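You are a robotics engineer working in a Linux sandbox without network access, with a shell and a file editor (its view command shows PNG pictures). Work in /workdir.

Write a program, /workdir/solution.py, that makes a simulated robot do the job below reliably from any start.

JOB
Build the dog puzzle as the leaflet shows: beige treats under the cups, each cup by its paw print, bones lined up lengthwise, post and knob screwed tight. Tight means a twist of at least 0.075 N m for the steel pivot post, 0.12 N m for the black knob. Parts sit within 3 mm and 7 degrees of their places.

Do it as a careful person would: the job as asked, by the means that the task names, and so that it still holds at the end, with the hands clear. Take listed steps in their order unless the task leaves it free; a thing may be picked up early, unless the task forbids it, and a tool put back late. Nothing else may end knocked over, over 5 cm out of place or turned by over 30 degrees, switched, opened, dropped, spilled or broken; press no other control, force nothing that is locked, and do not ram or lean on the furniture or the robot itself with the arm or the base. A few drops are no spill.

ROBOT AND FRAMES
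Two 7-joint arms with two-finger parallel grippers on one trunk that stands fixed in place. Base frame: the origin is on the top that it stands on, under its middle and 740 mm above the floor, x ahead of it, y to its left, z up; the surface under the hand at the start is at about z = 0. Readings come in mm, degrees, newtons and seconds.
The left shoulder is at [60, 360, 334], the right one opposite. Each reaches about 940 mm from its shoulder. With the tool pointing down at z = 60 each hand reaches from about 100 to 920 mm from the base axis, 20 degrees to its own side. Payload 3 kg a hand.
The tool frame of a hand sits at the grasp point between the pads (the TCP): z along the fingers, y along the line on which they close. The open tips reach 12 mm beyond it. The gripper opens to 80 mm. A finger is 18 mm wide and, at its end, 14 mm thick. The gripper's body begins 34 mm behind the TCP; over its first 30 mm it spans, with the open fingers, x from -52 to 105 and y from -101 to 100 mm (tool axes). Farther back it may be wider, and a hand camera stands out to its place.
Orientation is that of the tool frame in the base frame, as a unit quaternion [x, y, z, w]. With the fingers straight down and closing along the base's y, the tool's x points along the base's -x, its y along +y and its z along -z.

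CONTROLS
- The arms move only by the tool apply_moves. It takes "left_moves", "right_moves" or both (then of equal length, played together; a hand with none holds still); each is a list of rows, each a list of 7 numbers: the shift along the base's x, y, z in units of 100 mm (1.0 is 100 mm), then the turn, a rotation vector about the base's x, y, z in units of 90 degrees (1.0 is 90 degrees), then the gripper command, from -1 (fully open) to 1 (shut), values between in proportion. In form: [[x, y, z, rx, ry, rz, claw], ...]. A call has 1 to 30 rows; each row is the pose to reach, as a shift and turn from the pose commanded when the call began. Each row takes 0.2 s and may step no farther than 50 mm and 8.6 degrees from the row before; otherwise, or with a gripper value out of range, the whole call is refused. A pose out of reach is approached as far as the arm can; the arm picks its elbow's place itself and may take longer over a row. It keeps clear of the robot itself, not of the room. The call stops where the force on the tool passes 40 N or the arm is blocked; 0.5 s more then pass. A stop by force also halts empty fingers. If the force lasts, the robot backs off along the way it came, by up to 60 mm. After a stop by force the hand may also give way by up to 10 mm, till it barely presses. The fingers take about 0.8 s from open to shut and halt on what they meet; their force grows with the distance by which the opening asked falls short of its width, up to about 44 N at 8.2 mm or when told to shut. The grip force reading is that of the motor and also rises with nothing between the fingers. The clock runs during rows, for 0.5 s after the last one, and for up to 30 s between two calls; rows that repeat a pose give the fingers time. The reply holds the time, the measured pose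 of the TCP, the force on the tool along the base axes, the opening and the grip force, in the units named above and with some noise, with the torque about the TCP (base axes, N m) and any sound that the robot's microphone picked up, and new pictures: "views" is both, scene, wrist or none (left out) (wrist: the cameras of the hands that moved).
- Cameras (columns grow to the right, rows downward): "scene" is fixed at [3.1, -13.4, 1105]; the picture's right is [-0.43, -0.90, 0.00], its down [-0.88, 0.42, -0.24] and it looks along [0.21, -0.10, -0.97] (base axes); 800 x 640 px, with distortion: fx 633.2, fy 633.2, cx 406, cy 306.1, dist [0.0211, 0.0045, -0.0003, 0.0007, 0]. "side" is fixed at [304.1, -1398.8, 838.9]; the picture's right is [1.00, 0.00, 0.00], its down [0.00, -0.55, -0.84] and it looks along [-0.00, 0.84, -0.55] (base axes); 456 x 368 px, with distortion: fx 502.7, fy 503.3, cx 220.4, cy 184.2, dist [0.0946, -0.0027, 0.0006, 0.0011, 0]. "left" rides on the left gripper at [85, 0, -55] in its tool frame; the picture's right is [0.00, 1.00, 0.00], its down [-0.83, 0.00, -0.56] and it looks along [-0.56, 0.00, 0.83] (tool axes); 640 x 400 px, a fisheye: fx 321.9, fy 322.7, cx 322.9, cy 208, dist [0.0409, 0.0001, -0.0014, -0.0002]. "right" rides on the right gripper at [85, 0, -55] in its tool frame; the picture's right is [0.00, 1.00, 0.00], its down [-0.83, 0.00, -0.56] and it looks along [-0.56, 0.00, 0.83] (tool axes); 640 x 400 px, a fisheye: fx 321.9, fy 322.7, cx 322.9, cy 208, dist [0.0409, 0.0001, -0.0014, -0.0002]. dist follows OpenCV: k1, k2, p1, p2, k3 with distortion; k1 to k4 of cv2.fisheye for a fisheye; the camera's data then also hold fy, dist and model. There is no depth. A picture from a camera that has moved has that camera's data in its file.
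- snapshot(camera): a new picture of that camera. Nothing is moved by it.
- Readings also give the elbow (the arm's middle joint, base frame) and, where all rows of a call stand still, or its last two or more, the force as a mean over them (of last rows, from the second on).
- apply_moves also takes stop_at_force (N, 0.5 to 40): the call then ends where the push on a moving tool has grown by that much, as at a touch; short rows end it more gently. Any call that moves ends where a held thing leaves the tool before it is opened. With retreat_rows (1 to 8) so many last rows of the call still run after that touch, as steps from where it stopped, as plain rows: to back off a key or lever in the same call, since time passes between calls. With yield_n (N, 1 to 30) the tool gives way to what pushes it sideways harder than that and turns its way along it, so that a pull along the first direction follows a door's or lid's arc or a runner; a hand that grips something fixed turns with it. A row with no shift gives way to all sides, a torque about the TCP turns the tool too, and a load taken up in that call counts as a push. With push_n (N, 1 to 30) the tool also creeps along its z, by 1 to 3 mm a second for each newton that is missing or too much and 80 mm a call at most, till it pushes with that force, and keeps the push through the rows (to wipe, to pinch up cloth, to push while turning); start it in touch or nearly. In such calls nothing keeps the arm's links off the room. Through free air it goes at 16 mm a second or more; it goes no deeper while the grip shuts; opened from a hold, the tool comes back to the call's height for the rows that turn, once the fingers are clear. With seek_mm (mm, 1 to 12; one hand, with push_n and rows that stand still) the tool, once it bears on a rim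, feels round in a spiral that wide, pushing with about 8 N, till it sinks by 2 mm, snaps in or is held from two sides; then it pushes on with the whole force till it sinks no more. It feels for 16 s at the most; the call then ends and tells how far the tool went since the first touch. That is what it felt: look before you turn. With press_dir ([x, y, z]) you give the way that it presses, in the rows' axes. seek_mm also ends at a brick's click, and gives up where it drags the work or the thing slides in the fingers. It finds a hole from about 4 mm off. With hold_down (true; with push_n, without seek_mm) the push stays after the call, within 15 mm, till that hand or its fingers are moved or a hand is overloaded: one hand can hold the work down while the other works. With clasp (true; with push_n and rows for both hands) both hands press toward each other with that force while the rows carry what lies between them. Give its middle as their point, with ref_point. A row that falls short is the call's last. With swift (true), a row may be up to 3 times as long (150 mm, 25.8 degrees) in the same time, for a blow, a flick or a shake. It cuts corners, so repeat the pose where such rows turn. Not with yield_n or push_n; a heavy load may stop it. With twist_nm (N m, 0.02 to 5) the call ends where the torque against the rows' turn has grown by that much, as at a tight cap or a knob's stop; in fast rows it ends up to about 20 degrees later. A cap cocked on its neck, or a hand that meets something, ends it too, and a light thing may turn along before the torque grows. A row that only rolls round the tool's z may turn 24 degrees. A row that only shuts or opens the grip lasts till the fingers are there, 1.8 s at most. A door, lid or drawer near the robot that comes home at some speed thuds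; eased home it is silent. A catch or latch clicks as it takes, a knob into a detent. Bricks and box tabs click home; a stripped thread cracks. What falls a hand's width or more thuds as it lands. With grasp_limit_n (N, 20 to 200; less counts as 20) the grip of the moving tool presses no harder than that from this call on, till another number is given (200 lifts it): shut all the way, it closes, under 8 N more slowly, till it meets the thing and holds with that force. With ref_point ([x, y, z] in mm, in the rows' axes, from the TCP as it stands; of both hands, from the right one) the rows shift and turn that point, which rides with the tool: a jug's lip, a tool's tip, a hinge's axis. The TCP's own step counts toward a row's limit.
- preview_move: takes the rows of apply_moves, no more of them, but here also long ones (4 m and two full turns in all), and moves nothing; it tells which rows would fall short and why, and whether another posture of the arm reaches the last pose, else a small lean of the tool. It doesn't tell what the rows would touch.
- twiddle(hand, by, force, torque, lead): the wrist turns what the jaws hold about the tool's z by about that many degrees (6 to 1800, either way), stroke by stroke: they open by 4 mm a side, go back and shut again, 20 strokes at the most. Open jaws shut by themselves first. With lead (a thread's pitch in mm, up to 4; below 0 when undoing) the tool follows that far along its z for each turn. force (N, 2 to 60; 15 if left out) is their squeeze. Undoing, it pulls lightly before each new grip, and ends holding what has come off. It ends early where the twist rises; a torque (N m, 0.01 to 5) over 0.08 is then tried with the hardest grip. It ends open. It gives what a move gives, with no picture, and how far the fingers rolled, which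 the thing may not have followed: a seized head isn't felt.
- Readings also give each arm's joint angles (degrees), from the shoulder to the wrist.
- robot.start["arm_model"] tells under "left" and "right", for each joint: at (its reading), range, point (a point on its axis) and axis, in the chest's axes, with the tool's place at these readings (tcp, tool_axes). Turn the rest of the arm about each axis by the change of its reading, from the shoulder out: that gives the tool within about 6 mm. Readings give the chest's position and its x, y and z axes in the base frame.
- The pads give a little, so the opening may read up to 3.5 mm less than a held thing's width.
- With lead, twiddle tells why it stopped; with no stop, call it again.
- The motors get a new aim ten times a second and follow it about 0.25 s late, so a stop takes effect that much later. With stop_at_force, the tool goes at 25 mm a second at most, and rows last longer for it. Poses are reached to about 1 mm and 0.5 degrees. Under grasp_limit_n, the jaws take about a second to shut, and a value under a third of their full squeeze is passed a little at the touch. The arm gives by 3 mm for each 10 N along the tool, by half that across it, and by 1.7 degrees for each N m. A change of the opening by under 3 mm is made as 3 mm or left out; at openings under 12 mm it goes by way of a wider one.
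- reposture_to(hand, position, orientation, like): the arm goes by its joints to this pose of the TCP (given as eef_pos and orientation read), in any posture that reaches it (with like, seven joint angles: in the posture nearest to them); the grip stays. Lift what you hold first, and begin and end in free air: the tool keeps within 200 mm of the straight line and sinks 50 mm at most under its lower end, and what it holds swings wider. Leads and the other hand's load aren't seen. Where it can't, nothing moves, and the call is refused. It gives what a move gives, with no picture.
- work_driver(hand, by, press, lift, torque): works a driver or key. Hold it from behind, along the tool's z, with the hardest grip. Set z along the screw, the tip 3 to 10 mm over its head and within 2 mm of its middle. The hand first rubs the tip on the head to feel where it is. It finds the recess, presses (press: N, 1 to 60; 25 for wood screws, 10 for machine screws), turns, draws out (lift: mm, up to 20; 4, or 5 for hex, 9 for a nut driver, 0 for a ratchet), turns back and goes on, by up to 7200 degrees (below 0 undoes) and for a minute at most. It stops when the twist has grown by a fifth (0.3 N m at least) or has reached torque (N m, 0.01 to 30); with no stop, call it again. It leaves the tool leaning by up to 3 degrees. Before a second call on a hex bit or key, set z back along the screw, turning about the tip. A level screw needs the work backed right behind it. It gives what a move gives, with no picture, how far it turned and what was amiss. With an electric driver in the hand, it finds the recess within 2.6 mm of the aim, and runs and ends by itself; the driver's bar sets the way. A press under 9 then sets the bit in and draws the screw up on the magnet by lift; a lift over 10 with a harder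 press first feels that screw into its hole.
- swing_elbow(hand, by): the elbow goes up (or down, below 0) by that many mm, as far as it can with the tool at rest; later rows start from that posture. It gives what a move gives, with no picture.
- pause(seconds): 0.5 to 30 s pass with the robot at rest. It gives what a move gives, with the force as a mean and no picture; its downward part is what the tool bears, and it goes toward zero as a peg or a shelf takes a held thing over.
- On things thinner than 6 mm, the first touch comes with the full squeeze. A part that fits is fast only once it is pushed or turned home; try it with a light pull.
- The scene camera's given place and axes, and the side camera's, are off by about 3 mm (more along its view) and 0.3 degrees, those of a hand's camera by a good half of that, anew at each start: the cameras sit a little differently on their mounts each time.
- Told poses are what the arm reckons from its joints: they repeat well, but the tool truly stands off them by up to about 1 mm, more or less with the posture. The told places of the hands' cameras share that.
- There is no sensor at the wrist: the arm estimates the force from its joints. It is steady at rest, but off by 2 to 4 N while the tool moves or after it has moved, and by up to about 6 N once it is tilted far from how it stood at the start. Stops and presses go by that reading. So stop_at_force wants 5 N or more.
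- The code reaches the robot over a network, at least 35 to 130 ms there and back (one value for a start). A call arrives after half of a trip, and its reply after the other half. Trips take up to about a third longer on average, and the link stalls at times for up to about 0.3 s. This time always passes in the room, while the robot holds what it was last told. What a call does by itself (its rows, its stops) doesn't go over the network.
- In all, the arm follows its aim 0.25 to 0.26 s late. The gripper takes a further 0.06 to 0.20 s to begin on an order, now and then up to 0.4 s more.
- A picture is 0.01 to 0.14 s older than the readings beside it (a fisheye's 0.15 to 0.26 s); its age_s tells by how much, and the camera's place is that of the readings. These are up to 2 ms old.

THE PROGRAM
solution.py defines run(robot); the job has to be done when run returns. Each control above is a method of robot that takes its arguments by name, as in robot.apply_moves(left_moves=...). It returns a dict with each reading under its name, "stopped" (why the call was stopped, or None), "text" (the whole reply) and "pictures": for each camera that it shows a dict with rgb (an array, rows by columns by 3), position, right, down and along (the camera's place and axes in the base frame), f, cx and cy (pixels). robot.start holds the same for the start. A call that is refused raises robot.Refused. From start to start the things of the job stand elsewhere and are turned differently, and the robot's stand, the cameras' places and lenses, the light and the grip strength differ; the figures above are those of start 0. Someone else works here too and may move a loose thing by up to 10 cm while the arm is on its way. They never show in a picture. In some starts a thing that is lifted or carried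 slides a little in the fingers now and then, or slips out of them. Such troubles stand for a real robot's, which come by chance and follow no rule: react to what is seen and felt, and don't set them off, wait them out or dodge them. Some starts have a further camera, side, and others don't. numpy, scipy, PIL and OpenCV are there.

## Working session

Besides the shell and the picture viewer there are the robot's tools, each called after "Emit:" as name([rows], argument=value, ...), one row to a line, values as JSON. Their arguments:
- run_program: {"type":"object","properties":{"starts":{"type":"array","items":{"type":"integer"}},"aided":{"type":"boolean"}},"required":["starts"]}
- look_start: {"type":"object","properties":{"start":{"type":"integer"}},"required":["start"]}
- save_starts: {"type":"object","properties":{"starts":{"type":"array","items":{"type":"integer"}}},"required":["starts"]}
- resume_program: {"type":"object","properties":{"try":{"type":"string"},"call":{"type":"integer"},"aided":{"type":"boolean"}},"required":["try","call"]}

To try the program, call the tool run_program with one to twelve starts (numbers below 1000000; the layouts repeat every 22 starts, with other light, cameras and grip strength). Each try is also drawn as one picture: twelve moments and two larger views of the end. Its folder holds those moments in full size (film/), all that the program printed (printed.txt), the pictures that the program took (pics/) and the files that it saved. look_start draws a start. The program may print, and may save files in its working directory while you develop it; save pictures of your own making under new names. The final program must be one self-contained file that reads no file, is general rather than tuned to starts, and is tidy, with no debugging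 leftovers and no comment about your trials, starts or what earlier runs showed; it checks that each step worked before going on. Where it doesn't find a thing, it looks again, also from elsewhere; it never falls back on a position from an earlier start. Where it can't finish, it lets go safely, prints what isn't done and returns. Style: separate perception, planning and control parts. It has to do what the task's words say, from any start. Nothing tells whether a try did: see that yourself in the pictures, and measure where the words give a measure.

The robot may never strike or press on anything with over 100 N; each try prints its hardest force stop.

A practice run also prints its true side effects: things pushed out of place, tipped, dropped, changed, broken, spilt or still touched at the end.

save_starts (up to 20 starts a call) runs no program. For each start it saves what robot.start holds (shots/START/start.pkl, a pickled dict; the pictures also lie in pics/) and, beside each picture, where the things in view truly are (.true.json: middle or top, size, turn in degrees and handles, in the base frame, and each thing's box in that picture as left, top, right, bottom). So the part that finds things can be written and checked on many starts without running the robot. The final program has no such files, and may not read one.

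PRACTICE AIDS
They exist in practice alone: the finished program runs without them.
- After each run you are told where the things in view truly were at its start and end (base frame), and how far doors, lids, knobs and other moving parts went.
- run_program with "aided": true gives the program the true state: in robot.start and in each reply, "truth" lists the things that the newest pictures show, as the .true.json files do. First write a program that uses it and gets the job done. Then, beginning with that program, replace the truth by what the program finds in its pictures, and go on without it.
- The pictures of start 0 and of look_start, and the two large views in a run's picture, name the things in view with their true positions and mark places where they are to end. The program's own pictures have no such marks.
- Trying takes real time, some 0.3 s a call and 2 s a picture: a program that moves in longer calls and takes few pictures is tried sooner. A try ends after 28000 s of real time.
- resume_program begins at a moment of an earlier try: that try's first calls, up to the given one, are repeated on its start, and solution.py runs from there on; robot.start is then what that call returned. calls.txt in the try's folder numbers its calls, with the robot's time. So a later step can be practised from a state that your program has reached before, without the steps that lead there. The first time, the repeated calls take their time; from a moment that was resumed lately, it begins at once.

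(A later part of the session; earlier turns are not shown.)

View /workdir/tmp/a.png

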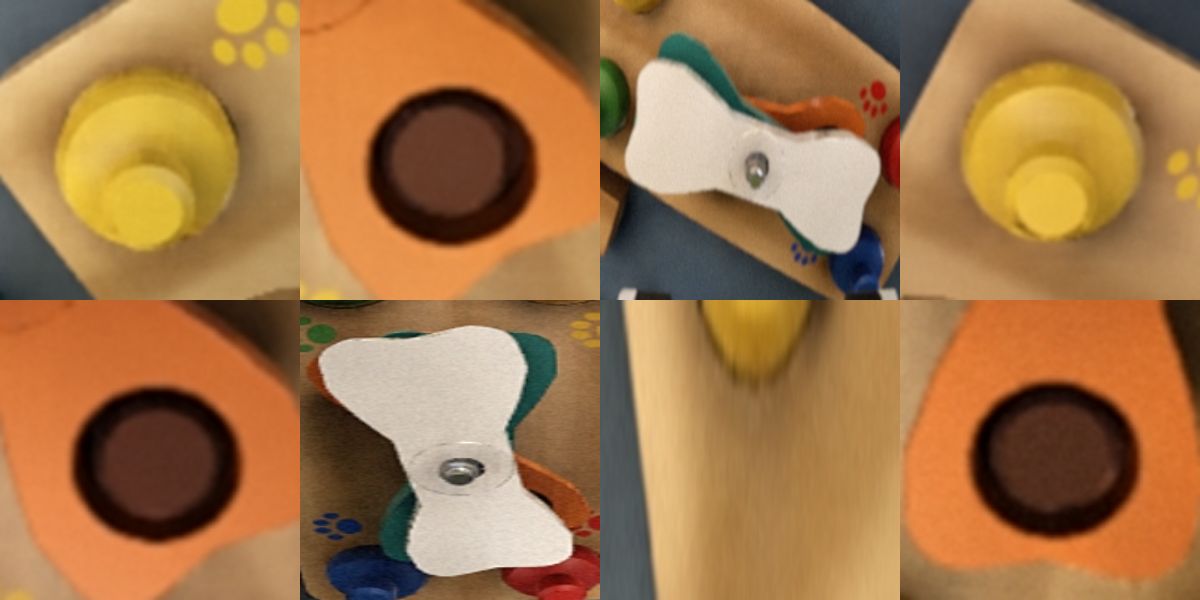

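```bash
cd /workdir && wc -l src/*.py && cat src/f_job.py
```

```text
   325 src/a_parts.py
   576 src/b_see.py
   182 src/c_kin.py
   520 src/d_plan.py
   214 src/e_control.py
   554 src/f_job.py
  2371 total
# =============================================================================
# The job
# =============================================================================

LOWEST_OVER_POST = POST_TOP - 44        # for the finger tips, before the palm comes near the post
SURVEY_PLACES = np.array([[(400, 230, 420), (400, -230, 420)], [(530, 310, 400), (530, -300, 400)]], float)
ATTEMPTS = 6


@dataclass
class Seat:
    """A place in the puzzle.  Its heights are those of the part's foot over the table."""
    kind: Kind
    base: Kind          # the board, or the bone with the pocket
    spot: tuple         # in the base's axes
    entry: float        # where the part could first touch something
    release: float      # where it is let go
    rest: float         # where it comes to lie
    torque: float = 0.0

    def pose(self, z, base_pose):
        top = self.base.shape.height
        return upright(carry(base_pose, (*self.spot, top)) + (z - base_pose[2, 3] - top) * UP, yaw_of(base_pose))


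def leaflet_steps(cups):
    """The seats in the leaflet's order."""
    def over_post(kind, rest):
        return Seat(kind, BOARD, (0, 0), POST_TOP, max(rest, LOWEST_OVER_POST - kind.tip_height), rest)

    def pockets(bone, top):
        return [Seat(BROWN, bone, pocket, top, top + 2.3 - BROWN.tip_height, top - 16) for pocket in POCKETS]

    return [*(Seat(BEIGE, BOARD, well, BOARD_TOP, BOARD_TOP + 1.5 - BEIGE.tip_height, 14.5) for well in WELLS),
            *(Seat(cup, BOARD, well, BOARD_TOP, 23, 23) for well, cup in zip(WELLS, cups)),
            Seat(POST, BOARD, (0, 0), BOARD_TOP, 21.8, 18.1, torque=0.14),
            over_post(SPACER, 30.5),
            over_post(ORANGE, 45), *pockets(ORANGE, 65),
            over_post(TEAL, 66), *pockets(TEAL, 86),
            over_post(WHITE, 87.5),
            over_post(COLLAR, 102),
            Seat(KNOB, BOARD, (0, 0), POST_TOP, 125.5, 118.2, torque=0.2)]


@dataclass
class Load:
    """A part in a hand, with its pose in the tool's axes and the place where it can be put aside."""
    kind: Kind
    arm: Arm
    grip: Grip
    hold: np.ndarray
    aside: Station

    @property
    def part(self):
        return Part(self.kind, self.hold)

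    def tool_for(self, pose):
        """The tool's pose that brings the part to this pose, with the hand headed as it is now."""
        turn = heading(self.arm.aim) - heading(pose @ inverse(self.hold))
        return pose @ upright((0, 0, 0), 180 * np.round(turn / 180) if self.kind.shape.period else turn) @ inverse(self.hold)


class Builder:
    """Finds the parts and fits them, one after the other."""

    def __init__(self, robot):
        self.body = Body(robot)
        self.arms = self.body.arms
        self.world = self.planner = self.cups = self.load = self.setback = self.dropped = None
        self.searches = 0

    # --- Looking over the table ----------------------------------------------

    def look_from(self, places, pitch=-34):
        """Both hands' views from these places high over the table, where the cameras point straight down."""
        stopped = self.body.play({arm: arm.way([tool_pose(place, 0, pitch)]) for arm, place in zip(self.arms, places)}, True)
        if stopped:
            raise Setback(f"the arms were stopped: {stopped}")
        return [arm.last_view() for arm in self.arms]

    def survey(self, attempt):
        """Find the board, its paw prints and the loose parts."""
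        self.body.play({arm: arm.way([shifted(arm.aim, (-20, 0, max(0, 420 - arm.aim[2, 3])))]) for arm in self.arms})
        aside = lifted(circle(40 * bool(attempt), ATTEMPTS), 0)[attempt]
        views = [view for places in SURVEY_PLACES for view in self.look_from(places + aside)]
        boards = [part for view in views for part in sight(view, BOARD)]
        if not boards:
            raise Setback("the board isn't in sight")
        board = max(boards, key=lambda part: part.score).pose
        self.world = World(board, *find_surroundings(views, board))
        self.planner = Planner(self.world, self.arms)
        for arm in self.arms:
            arm.swing([arm.parked_posture], PARKED[arm.side])
        close_views = []
        for k, arm in enumerate(self.arms):
            close_views += self.calibrate_camera(arm)
            for view in views[k::2]:
                view.remount(arm.mount)
        self.cups = read_paws(close_views, self.world.board.pose)
        for view in views:
            self.world.observe(view)

    def calibrate_camera(self, arm):
        """Look at the board with the wrist at three turns; that tells how the camera truly sits."""
        shoulder = arm.kinematics.shoulder[:2]
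        outward = origin(self.world.board.pose)[:2] - shoulder
        place = shoulder + unit(outward) * np.clip(length(outward), 350, 700)
        bearing = np.degrees(np.arctan2(outward[1], outward[0])) + (45 if arm.side == "right" else -45)
        views = []
        for turn in (-110, 0, 110):
            self.travel(arm, tool_pose((*place, 230), bearing + turn))
            views.append(arm.look())
        fit = calibrate(views, self.world.board.pose)
        note("calib", arm.side, views[0].mount, fit.support, origin(fit.pose), yaw_of(fit.pose))
        if fit.support < 0.6:
            raise Setback("the board isn't where it seemed to be")
        arm.mount = views[0].mount
        self.world.move(self.world.board, fit.pose)
        return views

    def past_load(self, view):
        return view.without([carry(self.load.arm.pose, self.load.part.skin)] if self.load else [])

    def look_at(self, spot, height):
        """A view of a spot on the table in a list, which is empty if no arm can get over it."""
        for arm, stance in self.planner.lookouts(spot, height):
            self.travel(arm, stance.tool, stance.posture)
            return [self.past_load(arm.look())]
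        return []

    def locate(self, view, base):
        """Measure the board, or a bone on it, in a close view."""
        fit = self.world.measure(view, base)
        note("base", base.kind.name, origin(fit.pose) - origin(base.pose), yaw_of(fit.pose) - yaw_of(base.pose), fit.support, fit.shown)
        if fit.support < 0.55:
            raise Displaced(f"the {base.kind.name} isn't where it was")
        self.world.move(base, fit.pose)
        return fit.pose

    def search(self, enough=lambda: False):
        """Look over the table, from where the hand is outward, and each time from slightly different places."""
        hand = origin(min((arm.pose for arm in self.arms), key=lambda pose: pose[2, 3]))[:2]
        self.searches += 1
        spots = lattice((170, 400, 600), self.world.board.pose[1, 3] + np.arange(-500, 501, 250)) + circle(50, 3)[self.searches % 3]
        for spot in [hand, *sorted(spots, key=lambda spot: length(spot - hand))]:
            for view in self.look_at(spot, 240):
                self.world.observe(view, around(frame((*spot, 0)), 300))
            note("search", spot, bool(enough()))
            if enough():
                return

    def find(self, kind):
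        """The loose parts of a kind.  If none is known, the table is searched."""
        if not self.world.best(kind):
            self.world.miss(kind)
            self.search(lambda: self.world.best(kind))
        if not self.world.best(kind):
            raise Setback(f"no {kind.name} is in sight")
        return self.world.best(kind)

    # --- Getting about -------------------------------------------------------

    def travel(self, arm, goal, posture=None, ignoring=()):
        """Bring a hand to a pose, with the other arm parked.  Where the robot declines a way, a wider one is tried."""
        for other in self.arms:
            if other is not arm and not other.parked and goal is not PARKED[arm.side]:
                self.park(other)
        posture = arm.kinematics.solve(goal[None])[0] if posture is None else posture
        load = self.load.part if self.load and self.load.arm is arm else None
        for detour in (0, 50, 110, 200):
            route = plan_route(arm, arm.joints, posture, self.planner.obstacles(*ignoring), arm.width, load, detour)
            if route is None:
                break
            with contextlib.suppress(Declined):
                return arm.swing(route, goal)
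        raise Setback(f"the {arm.side} arm has no clear way")

    def hover(self, arm, stance):
        """Bring a hand over its stance.  A stance that it can't get to isn't planned again."""
        try:
            self.travel(arm, raised(stance.tool, HOVER), stance.posture)
        except Setback as setback:
            self.planner.failed += [(arm, stance.tool)] * (not isinstance(setback, Dropped))
            raise

    def descend(self, arm, goal, via, look=False):
        """Bring a hovering hand down to a pose, where nothing should be in the way."""
        if arm.feel(via, goal, step=5, force=9, look=look):
            self.planner.failed.append((arm, goal))
            raise Setback(f"the {arm.side} hand was held up on its way down")

    def park(self, arm):
        self.travel(arm, PARKED[arm.side], arm.parked_posture)

    # --- Taking a part -------------------------------------------------------

    def approach(self, target):
        """Bring a hand over the next part to take, till a close look finds it where it was expected."""
        for _ in range(10):
            errand = self.planner.errand(self.find(target.kind), target)
            expected, arm, pick = errand.part, errand.transfer.arm, errand.transfer.pick
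            note("plan", expected.kind.name, origin(expected.pose), arm.side, errand.transfer.cost, heading(pick.tool), errand.transfer.grip, pick.posture, heading(errand.transfer.place.tool), "direct" if errand.station is target else origin(errand.station.pose))
            self.hover(arm, pick)
            arm.opening = Station(expected.kind, expected.pose).opening(errand.transfer.grip)
            view = arm.look()
            part = self.world.look_for(view, expected)
            if part is None or part.kind is not expected.kind:
                continue
            grasp = self.regrasp(pick.tool, expected.pose, part)
            note("seen", origin(part.pose), part.score, apart(part.pose, expected.pose), part is expected)
            shift, turn = map(length, motion(grasp, pick.tool))
            if shift > 10 or turn > 25 or self.planner.obstacles(part).room([grasp], arm.opening, station=part)[0] < 2:
                continue
            if arm.can_reach(grasp):
                errand.part, pick.tool = part, grasp
                return errand, view
            self.planner.failed.append((arm, grasp))
        raise Setback(f"the {target.kind.name} doesn't stay put")

    @staticmethod
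    def regrasp(grasp, old_pose, part):
        """The same grasp on the part where it is now."""
        period, turn = part.kind.shape.period, yaw_of(old_pose) - yaw_of(part.pose)
        return part.pose @ upright((0, 0, 0), period * np.round(turn / period) if period else turn) @ inverse(old_pose) @ grasp

    def take(self, errand, view):
        """Grip the part under the hand and lift it."""
        part, arm, grip, grasp = errand.part, errand.transfer.arm, errand.transfer.grip, errand.transfer.pick.tool
        kind, shape = part.kind, POST_SHAFT if part.kind is POST else part.kind.shape
        self.descend(arm, grasp, shifted(grasp, (kind.shape.height - kind.tip_height + 20) * part.pose[:3, 2]), look=True)
        close = arm.last_view().without([other.skin for other in self.world.parts() if apart(other.pose, part.pose) > 15])
        pose = align([view, close], shape, part.pose, [3] * 6 if part.askew else (3, 3, 0.7, 0, 0, 3 if shape.period else 0)).pose
        last = check_fit([close], shape, pose)
        note("bottom", origin(pose), last.support, last.shown, carry(inverse(arm.pose), origin(pose)))
        if last.support < (0.2 if kind.standing else 0.35) and last.shown > 0.3:
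            self.planner.failed.append((arm, grasp))
            raise Setback(f"the {kind.name} isn't between the fingers")
        hold = grip.settled(kind, inverse(arm.pose) @ pose)
        arm.grasp(grip.width, kind.brittle)
        note("grip", arm.width, arm.reading("finger_force"))
        if not arm.holds(grip.width - 5, grip.width + (4 if grip.wall else 2)):
            self.planner.failed.append((arm, grasp))
            raise Setback(f"the fingers missed the {kind.name}")
        self.world.take(part)
        out = self.planner.way_out(part)
        aside = errand.station if errand.staging else Station(kind, shifted(part.pose, out), 5.0)
        self.load = Load(kind, arm, grip.closed, hold, aside)
        if out.any():
            arm.feel(raised(arm.aim, 2), shifted(arm.aim, out + 2 * UP), step=4, force=12)
        arm.go(raised(arm.aim, 30), step=10)
        view = arm.go(raised(arm.aim, HOVER - 30), step=25, look=bool(shape.period))
        if view:
            self.check_load(view)

    def drag(self, errand):
        """Press the shut fingers on the part under them, and draw it to its station."""
        part, arm, tool = errand.part, errand.transfer.arm, errand.transfer.pick.tool
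        self.descend(arm, raised(tool, 3), raised(tool, 20))
        self.planner.failed.append((arm, tool))
        if arm.feel(raised(arm.aim, -8 - 0.3 * part.kind.shape.height), force=9):
            pressing = raised(arm.aim, -2)
            arm.feel(pressing, shifted(pressing, origin(errand.station.pose) - origin(part.pose)), step=4, force=18)
            note("drag", origin(arm.pose) - origin(pressing), pressing[2, 3] - tool[2, 3], arm.reading("wrist_force"))
            part.pose = shifted(part.pose, (origin(arm.pose) - origin(pressing)) * (1, 1, 0))
        self.world.look_for(arm.go(raised(arm.aim, HOVER), step=15, look=True), part)

    def check_load(self, view):
        """See whether the load is still between the fingers, and how it is held now."""
        load = self.load
        arm, kind = load.arm, load.kind
        if not arm.holds(0.7 * load.grip.width - 5):
            raise Dropped(f"the {kind.name} is no longer between the fingers")
        fit = measure_held(view, kind, arm.pose, load.hold)
        note("held", *motion(np.eye(4), inverse(arm.pose @ load.hold) @ fit.pose), fit.support, fit.shown, arm.width)
        if fit.support > 0.4:
            load.hold = inverse(arm.pose) @ fit.pose

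    # --- Setting a part down -------------------------------------------------

    def bring(self, station, stance=None):
        """Carry the load over a station and see how it is held now.  Returns the view from there."""
        arm, grip = self.load.arm, self.load.grip
        self.hover(arm, stance or self.planner.stance([arm], station, grip, self.load.part)[1])
        view = arm.look()
        self.check_load(view)
        return self.past_load(view)

    def reach_for(self, pose):
        """The tool's pose that brings the load to this pose, if the hand can get there from where it hovers."""
        arm, kind, tool = self.load.arm, self.load.kind, self.load.tool_for(pose)
        if length(motion(arm.aim, tool)[1]) > 8 + 10 * bool(kind.shape.period):
            raise Setback(f"the {kind.name} hangs askew")
        if not arm.can_reach(tool):
            self.planner.failed.append((arm, tool))
            raise Setback(f"the place for the {kind.name} is out of reach from here")
        return tool

    def lower(self, bottom, depth, by_touch):
        """Lower the hand to a pose.  Over the last part of that way, the depth, its load may be caught; it then feels for the way in."""
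        arm, leeway = self.load.arm, np.clip(depth / 2, 3.5, 8)
        self.descend(arm, raised(bottom, depth + 9), raised(bottom, depth + 22))
        for attempt in range(5):
            arm.feel(raised(arm.aim, bottom[2, 3] - arm.pose[2, 3] - 3 * by_touch))
            left = arm.pose[2, 3] - bottom[2, 3]
            note("lower", bool(self.body.readings["stopped"]), left, origin(arm.pose) - origin(bottom), arm.reading("wrist_force"))
            if left < leeway or not depth:
                return
            if attempt and arm.seek(4, 8):
                leeway = 11
            note("seek", origin(arm.pose) - origin(bottom))
        raise Setback(f"the {self.load.kind.name} doesn't go in")

    def let_go(self, arm):
        """Open the fingers, lift the hand clear and look."""
        self.load = None
        arm.set_fingers(arm.width + 11)
        arm.go(raised(arm.aim, 30), step=12)
        return arm.go(raised(arm.aim, HOVER - 30), step=25, look=True)

    def put_aside(self):
        """Stand the load on the table, or the post in its block."""
        load, (station, stance) = self.load, self.planner.resting_place(self.load)
        arm, pose = load.arm, station.pose
        self.bring(station, stance)
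        if load.kind is POST:
            self.lower(load.tool_for(pose), BLOCK.shape.height - POST_IN_BLOCK, True)
        else:
            skin = carry(arm.aim, load.part.skin)
            self.lower(shifted(arm.aim, origin(pose) - skin.min(0) - np.ptp(skin, axis=0) * (0.5, 0.5, 0)), 0, True)
        part = Part(station.kind, pose)
        self.world.put_back(part)
        self.world.look_for(self.let_go(arm), part)

    def rake(self, errand):
        """Put the cup in the hand over a treat, and slide both out into the open."""
        arm, expected = self.load.arm, errand.quarry
        self.world.forget(expected)
        try:
            view = self.bring(errand.station, errand.transfer.place)
        finally:
            self.world.put_back(expected)
        treat = self.world.look_for(view, expected)
        if treat in (None, expected) or apart(treat.pose, expected.pose) > 6:
            return
        path = [shifted(pose, origin(treat.pose) - origin(expected.pose)) for pose in errand.path]
        first, above, *tools = np.array(path) @ inverse(path[0]) @ self.reach_for(path[0])
        note("rake", origin(treat.pose), treat.score, origin(first), origin(tools[-1]), tilt_of(path[0]))
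        if not all(arm.can_reach(tool) for tool in tools):
            self.planner.failed.append((arm, first))
            raise Setback(f"the cup can't get over the {treat.kind.name} from here")
        self.descend(arm, above, first)
        arm.feel(tools[0])
        if arm.pose[2, 3] - tools[0][2, 3] > 5:
            raise Setback(f"the cup doesn't go over the {treat.kind.name}")
        arm.feel(*tools[1:], step=4, force=12)
        end = origin(arm.pose @ self.load.hold)
        treat.pose = upright((end - 8 * unit(end - origin(path[-2]))) * (1, 1, 0))
        self.world.look_for(self.past_load(arm.go(raised(arm.aim, HOVER), step=15, look=True)), treat)

    def screw(self, seat):
        """Screw the part that stands started in its thread down tight, with an upright hand.  Returns that hand's arm."""
        kind, board, arm = seat.kind, self.world.board, self.load and self.load.arm
        station, grip = Station(kind, seat.pose(seat.release, board.pose)), Grip(kind.grip_width, 0)
        if not arm or arm.aim[2, 3] - station.tools(grip)[0, 2, 3] > 9 or abs(pitch_of(arm.aim)) > 4 or screwing_cost(arm.joints) > 12:
            if arm:
                self.let_go(arm)
            arm, stance = self.planner.stance(self.arms, station, grip, extra=lambda stance: screwing_cost(stance.posture))
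            self.hover(arm, stance)
            arm.opening = station.opening(grip)
            self.locate(arm.look(), board)
            tool = tool_pose((*origin(board.pose)[:2], stance.tool[2, 3]), heading(stance.tool))
            self.descend(arm, tool, raised(tool, kind.shape.height - kind.tip_height + 20))
        else:
            self.load = None
            arm.set_fingers(kind.grip_width + 8)
            arm.go(tool_pose((*origin(board.pose)[:2], arm.aim[2, 3]), heading(arm.aim)), step=5)
        to_go = 360 * (seat.release - seat.rest) / THREAD_PITCH
        for _ in range(10):
            tight, turned = arm.twiddle(720, seat.torque)
            note("twiddle", tight, turned, self.body.readings["stopped"], origin(arm.pose), heading(arm.pose), arm.joints)
            to_go -= turned
            if tight and (to_go < 90 or turned < 30):       # an early stop counts only if it stays put
                return arm
        raise Setback(f"the {kind.name} doesn't come tight")

    def turn_bone(self, bone, turn):
        """Take a bone on the post by one end, and turn it.  Returns the arm, which still holds it."""
        station, grip = Station(bone.kind, bone.pose), Grip(LOBE_WIDTH, 12, -LOBE)
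        arm, stance = self.planner.stance(self.arms, station, grip)
        self.hover(arm, stance)
        arm.opening = station.opening(grip)
        self.descend(arm, stance.tool, raised(stance.tool, 35))
        arm.grasp(grip.width, False)
        hold = inverse(bone.pose) @ stance.tool
        arm.feel(*(bone.pose @ upright((0, 0, 0), share * turn) @ hold for share in np.linspace(0, 1, 9)[1:]), force=15)
        return arm

    def seated(self, seat, part, view):
        """Whether a view shows a part in its seat."""
        pose = seat.pose(seat.rest, self.locate(view, self.world.built(seat.base)))
        fit = measure_seated(view, seat.kind, pose)
        note("rest", seat.kind.name, origin(fit.pose) - origin(pose), yaw_of(fit.pose) - yaw_of(pose), fit.support, fit.shown)
        if fit.support < 0.3 or apart(fit.pose, pose) > 5:
            return False
        self.world.move(part, fit.pose)
        return True

    # --- The leaflet's steps -------------------------------------------------

    def target(self, seat):
        return Station(seat.kind, seat.pose(seat.release, self.world.built(seat.base).pose), 4.0)

    def fetch(self, seat):
        """Get a part for a seat into a hand that can bring it there."""
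        for _ in range(6):
            if self.load:
                self.put_aside()
            errand, view = self.approach(self.target(seat))
            if errand.dragging:
                self.drag(errand)
                continue
            self.take(errand, view)
            if errand.quarry:
                self.rake(errand)
            elif not errand.staging:
                return
        raise Setback(f"the {seat.kind.name} can't be brought to its place")

    def fallen_in(self, seat):
        """Whether the part has slipped from the fingers near its seat, and has fallen into it."""
        pose = seat.pose(seat.release if seat.torque else seat.rest, self.world.built(seat.base).pose)
        near = self.dropped and self.dropped.kind is seat.kind and apart(self.dropped.pose, pose) < 130
        views = self.look_at(origin(pose)[:2], pose[2, 3] + 140) if near else []
        self.dropped = None
        return any(lies_at(view, seat.kind, pose) for view in views)

    def put_in(self, seat, regrip):
        """Bring a part into its seat.  Returns the arm that still holds it, or None if it has fallen in."""
        kind = seat.kind
        if self.fallen_in(seat):
            return None
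        if regrip or not self.load or self.load.kind is not kind:
            self.fetch(seat)
        target = self.target(seat)
        pose = seat.pose(seat.release, self.locate(self.bring(target), self.world.built(seat.base)))
        if apart(pose, target.pose) > 7:
            raise Setback(f"the place for the {kind.name} has moved")
        bottom = self.reach_for(pose)
        by_touch = seat.release <= seat.rest or seat.torque > 0
        if not by_touch:        # the finger tips must stop short of what is under them, however deep the part hangs
            bottom[2, 3] = seat.release + kind.tip_height + tip_drop(pitch_of(bottom))
        self.lower(bottom, seat.entry - seat.release, by_touch)
        return self.load.arm

    def recover(self, setback):
        """After a setback, lift the working hand clear and see how things lie now."""
        for arm in self.arms:
            if self.world and not arm.parked:
                if not self.load:
                    arm.set_fingers(min(max(arm.width + 10, arm.opening), FULL_OPENING))
                rises = np.linspace(np.clip(200 - arm.aim[2, 3], 0, 120), 0, 7)
                rise = next((rise for rise in rises if arm.leeway_at(raised(arm.aim, rise)) > 2), 0)
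                self.body.play({arm: arm.way([raised(arm.aim, rise)], 20)})
                self.world.observe(self.past_load(arm.look()), around(arm.pose, 250))
        if isinstance(setback, Displaced):
            for view in self.look_at(origin(self.world.board.pose)[:2], 320):
                self.world.observe(view, around(self.world.board.pose, 350))
        if isinstance(setback, Unreachable):
            self.planner.failed.clear()
            self.world.doubt(self.world.loose)
            self.search()

    @contextlib.contextmanager
    def watching(self):
        """Report a setback, and note whether it has cost the load."""
        try:
            yield
        except Setback as setback:
            print(setback)
            self.setback = setback
            if isinstance(setback, Dropped) and self.load:
                self.world.miss(self.load.aside.kind)
                self.load, self.dropped = None, Part(self.load.aside.kind, self.load.arm.pose)

    def persist(self, step):
        """Do a step, which is told the number of the attempt, and try it again after a setback."""
        for attempt in range(ATTEMPTS):
            with self.watching():
                return step(attempt)
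            with self.watching():
                self.recover(self.setback)
        raise Setback("too many setbacks")

    def confirm(self, seat, part, arm):
        """Let a part go and tell whether it lies in its seat.  If a doubt is left, it is looked at from above."""
        with contextlib.suppress(Setback):
            if arm and self.seated(seat, part, self.let_go(arm)):
                return True
        return self.persist(lambda attempt: any(
            self.seated(seat, part, view) for height in (170, 110) for view in self.look_at(origin(part.pose)[:2], seat.rest + height)))

    def line_up(self, seat, bone):
        """See to it that a bone on the post lies along the board."""
        for _ in range(3):
            turn = wrapped(yaw_of(self.world.board.pose) - yaw_of(bone.pose), 180)
            if abs(turn) < 4:
                return
            self.confirm(seat, bone, self.persist(lambda attempt: self.turn_bone(bone, turn)))
        raise Setback(f"the {bone.kind.name} doesn't stay in line")

    def fit(self, seat):
        """Do one step of the leaflet, and do it again if the part isn't in its seat afterwards."""
        for _ in range(3):
            arm = self.persist(lambda attempt: self.put_in(seat, attempt % 3 == 2))
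            part = Part(seat.kind, seat.pose(seat.rest, self.world.built(seat.base).pose))
            self.world.fit(part)
            if seat.torque:
                arm = self.persist(lambda attempt: self.screw(seat))
            if self.confirm(seat, part, arm):
                return self.line_up(seat, part) if seat.kind.shape.period else None
            print(f"the {seat.kind.name} isn't in its seat")
            self.world.fitted.remove(part)
            self.world.miss(seat.kind)
        raise Setback(f"the {seat.kind.name} doesn't stay in its seat")

    def withdraw(self):
        """Put down what is held, if need be on whatever is under it, and bring both hands clear."""
        with contextlib.suppress(Setback):
            self.persist(lambda attempt: self.load and self.put_aside())
        with contextlib.suppress(Setback):
            if self.load:
                arm = self.load.arm
                arm.feel(raised(arm.aim, -arm.aim[2, 3]))
                self.let_go(arm)
        for arm in sorted(self.arms, key=lambda arm: arm.parked):
            with contextlib.suppress(Setback):
                self.persist(lambda attempt: self.world and self.park(arm))

    def build(self):
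        seats = leaflet_steps(CUPS)
        try:
            self.persist(self.survey)
            seats = leaflet_steps(self.cups)
            while seats:
                self.fit(seats[0])
                seats.pop(0)
        except Setback:
            print("Not done:", ", ".join(seat.kind.name for seat in seats))
        self.withdraw()


def run(robot):
    Builder(robot).build()
```

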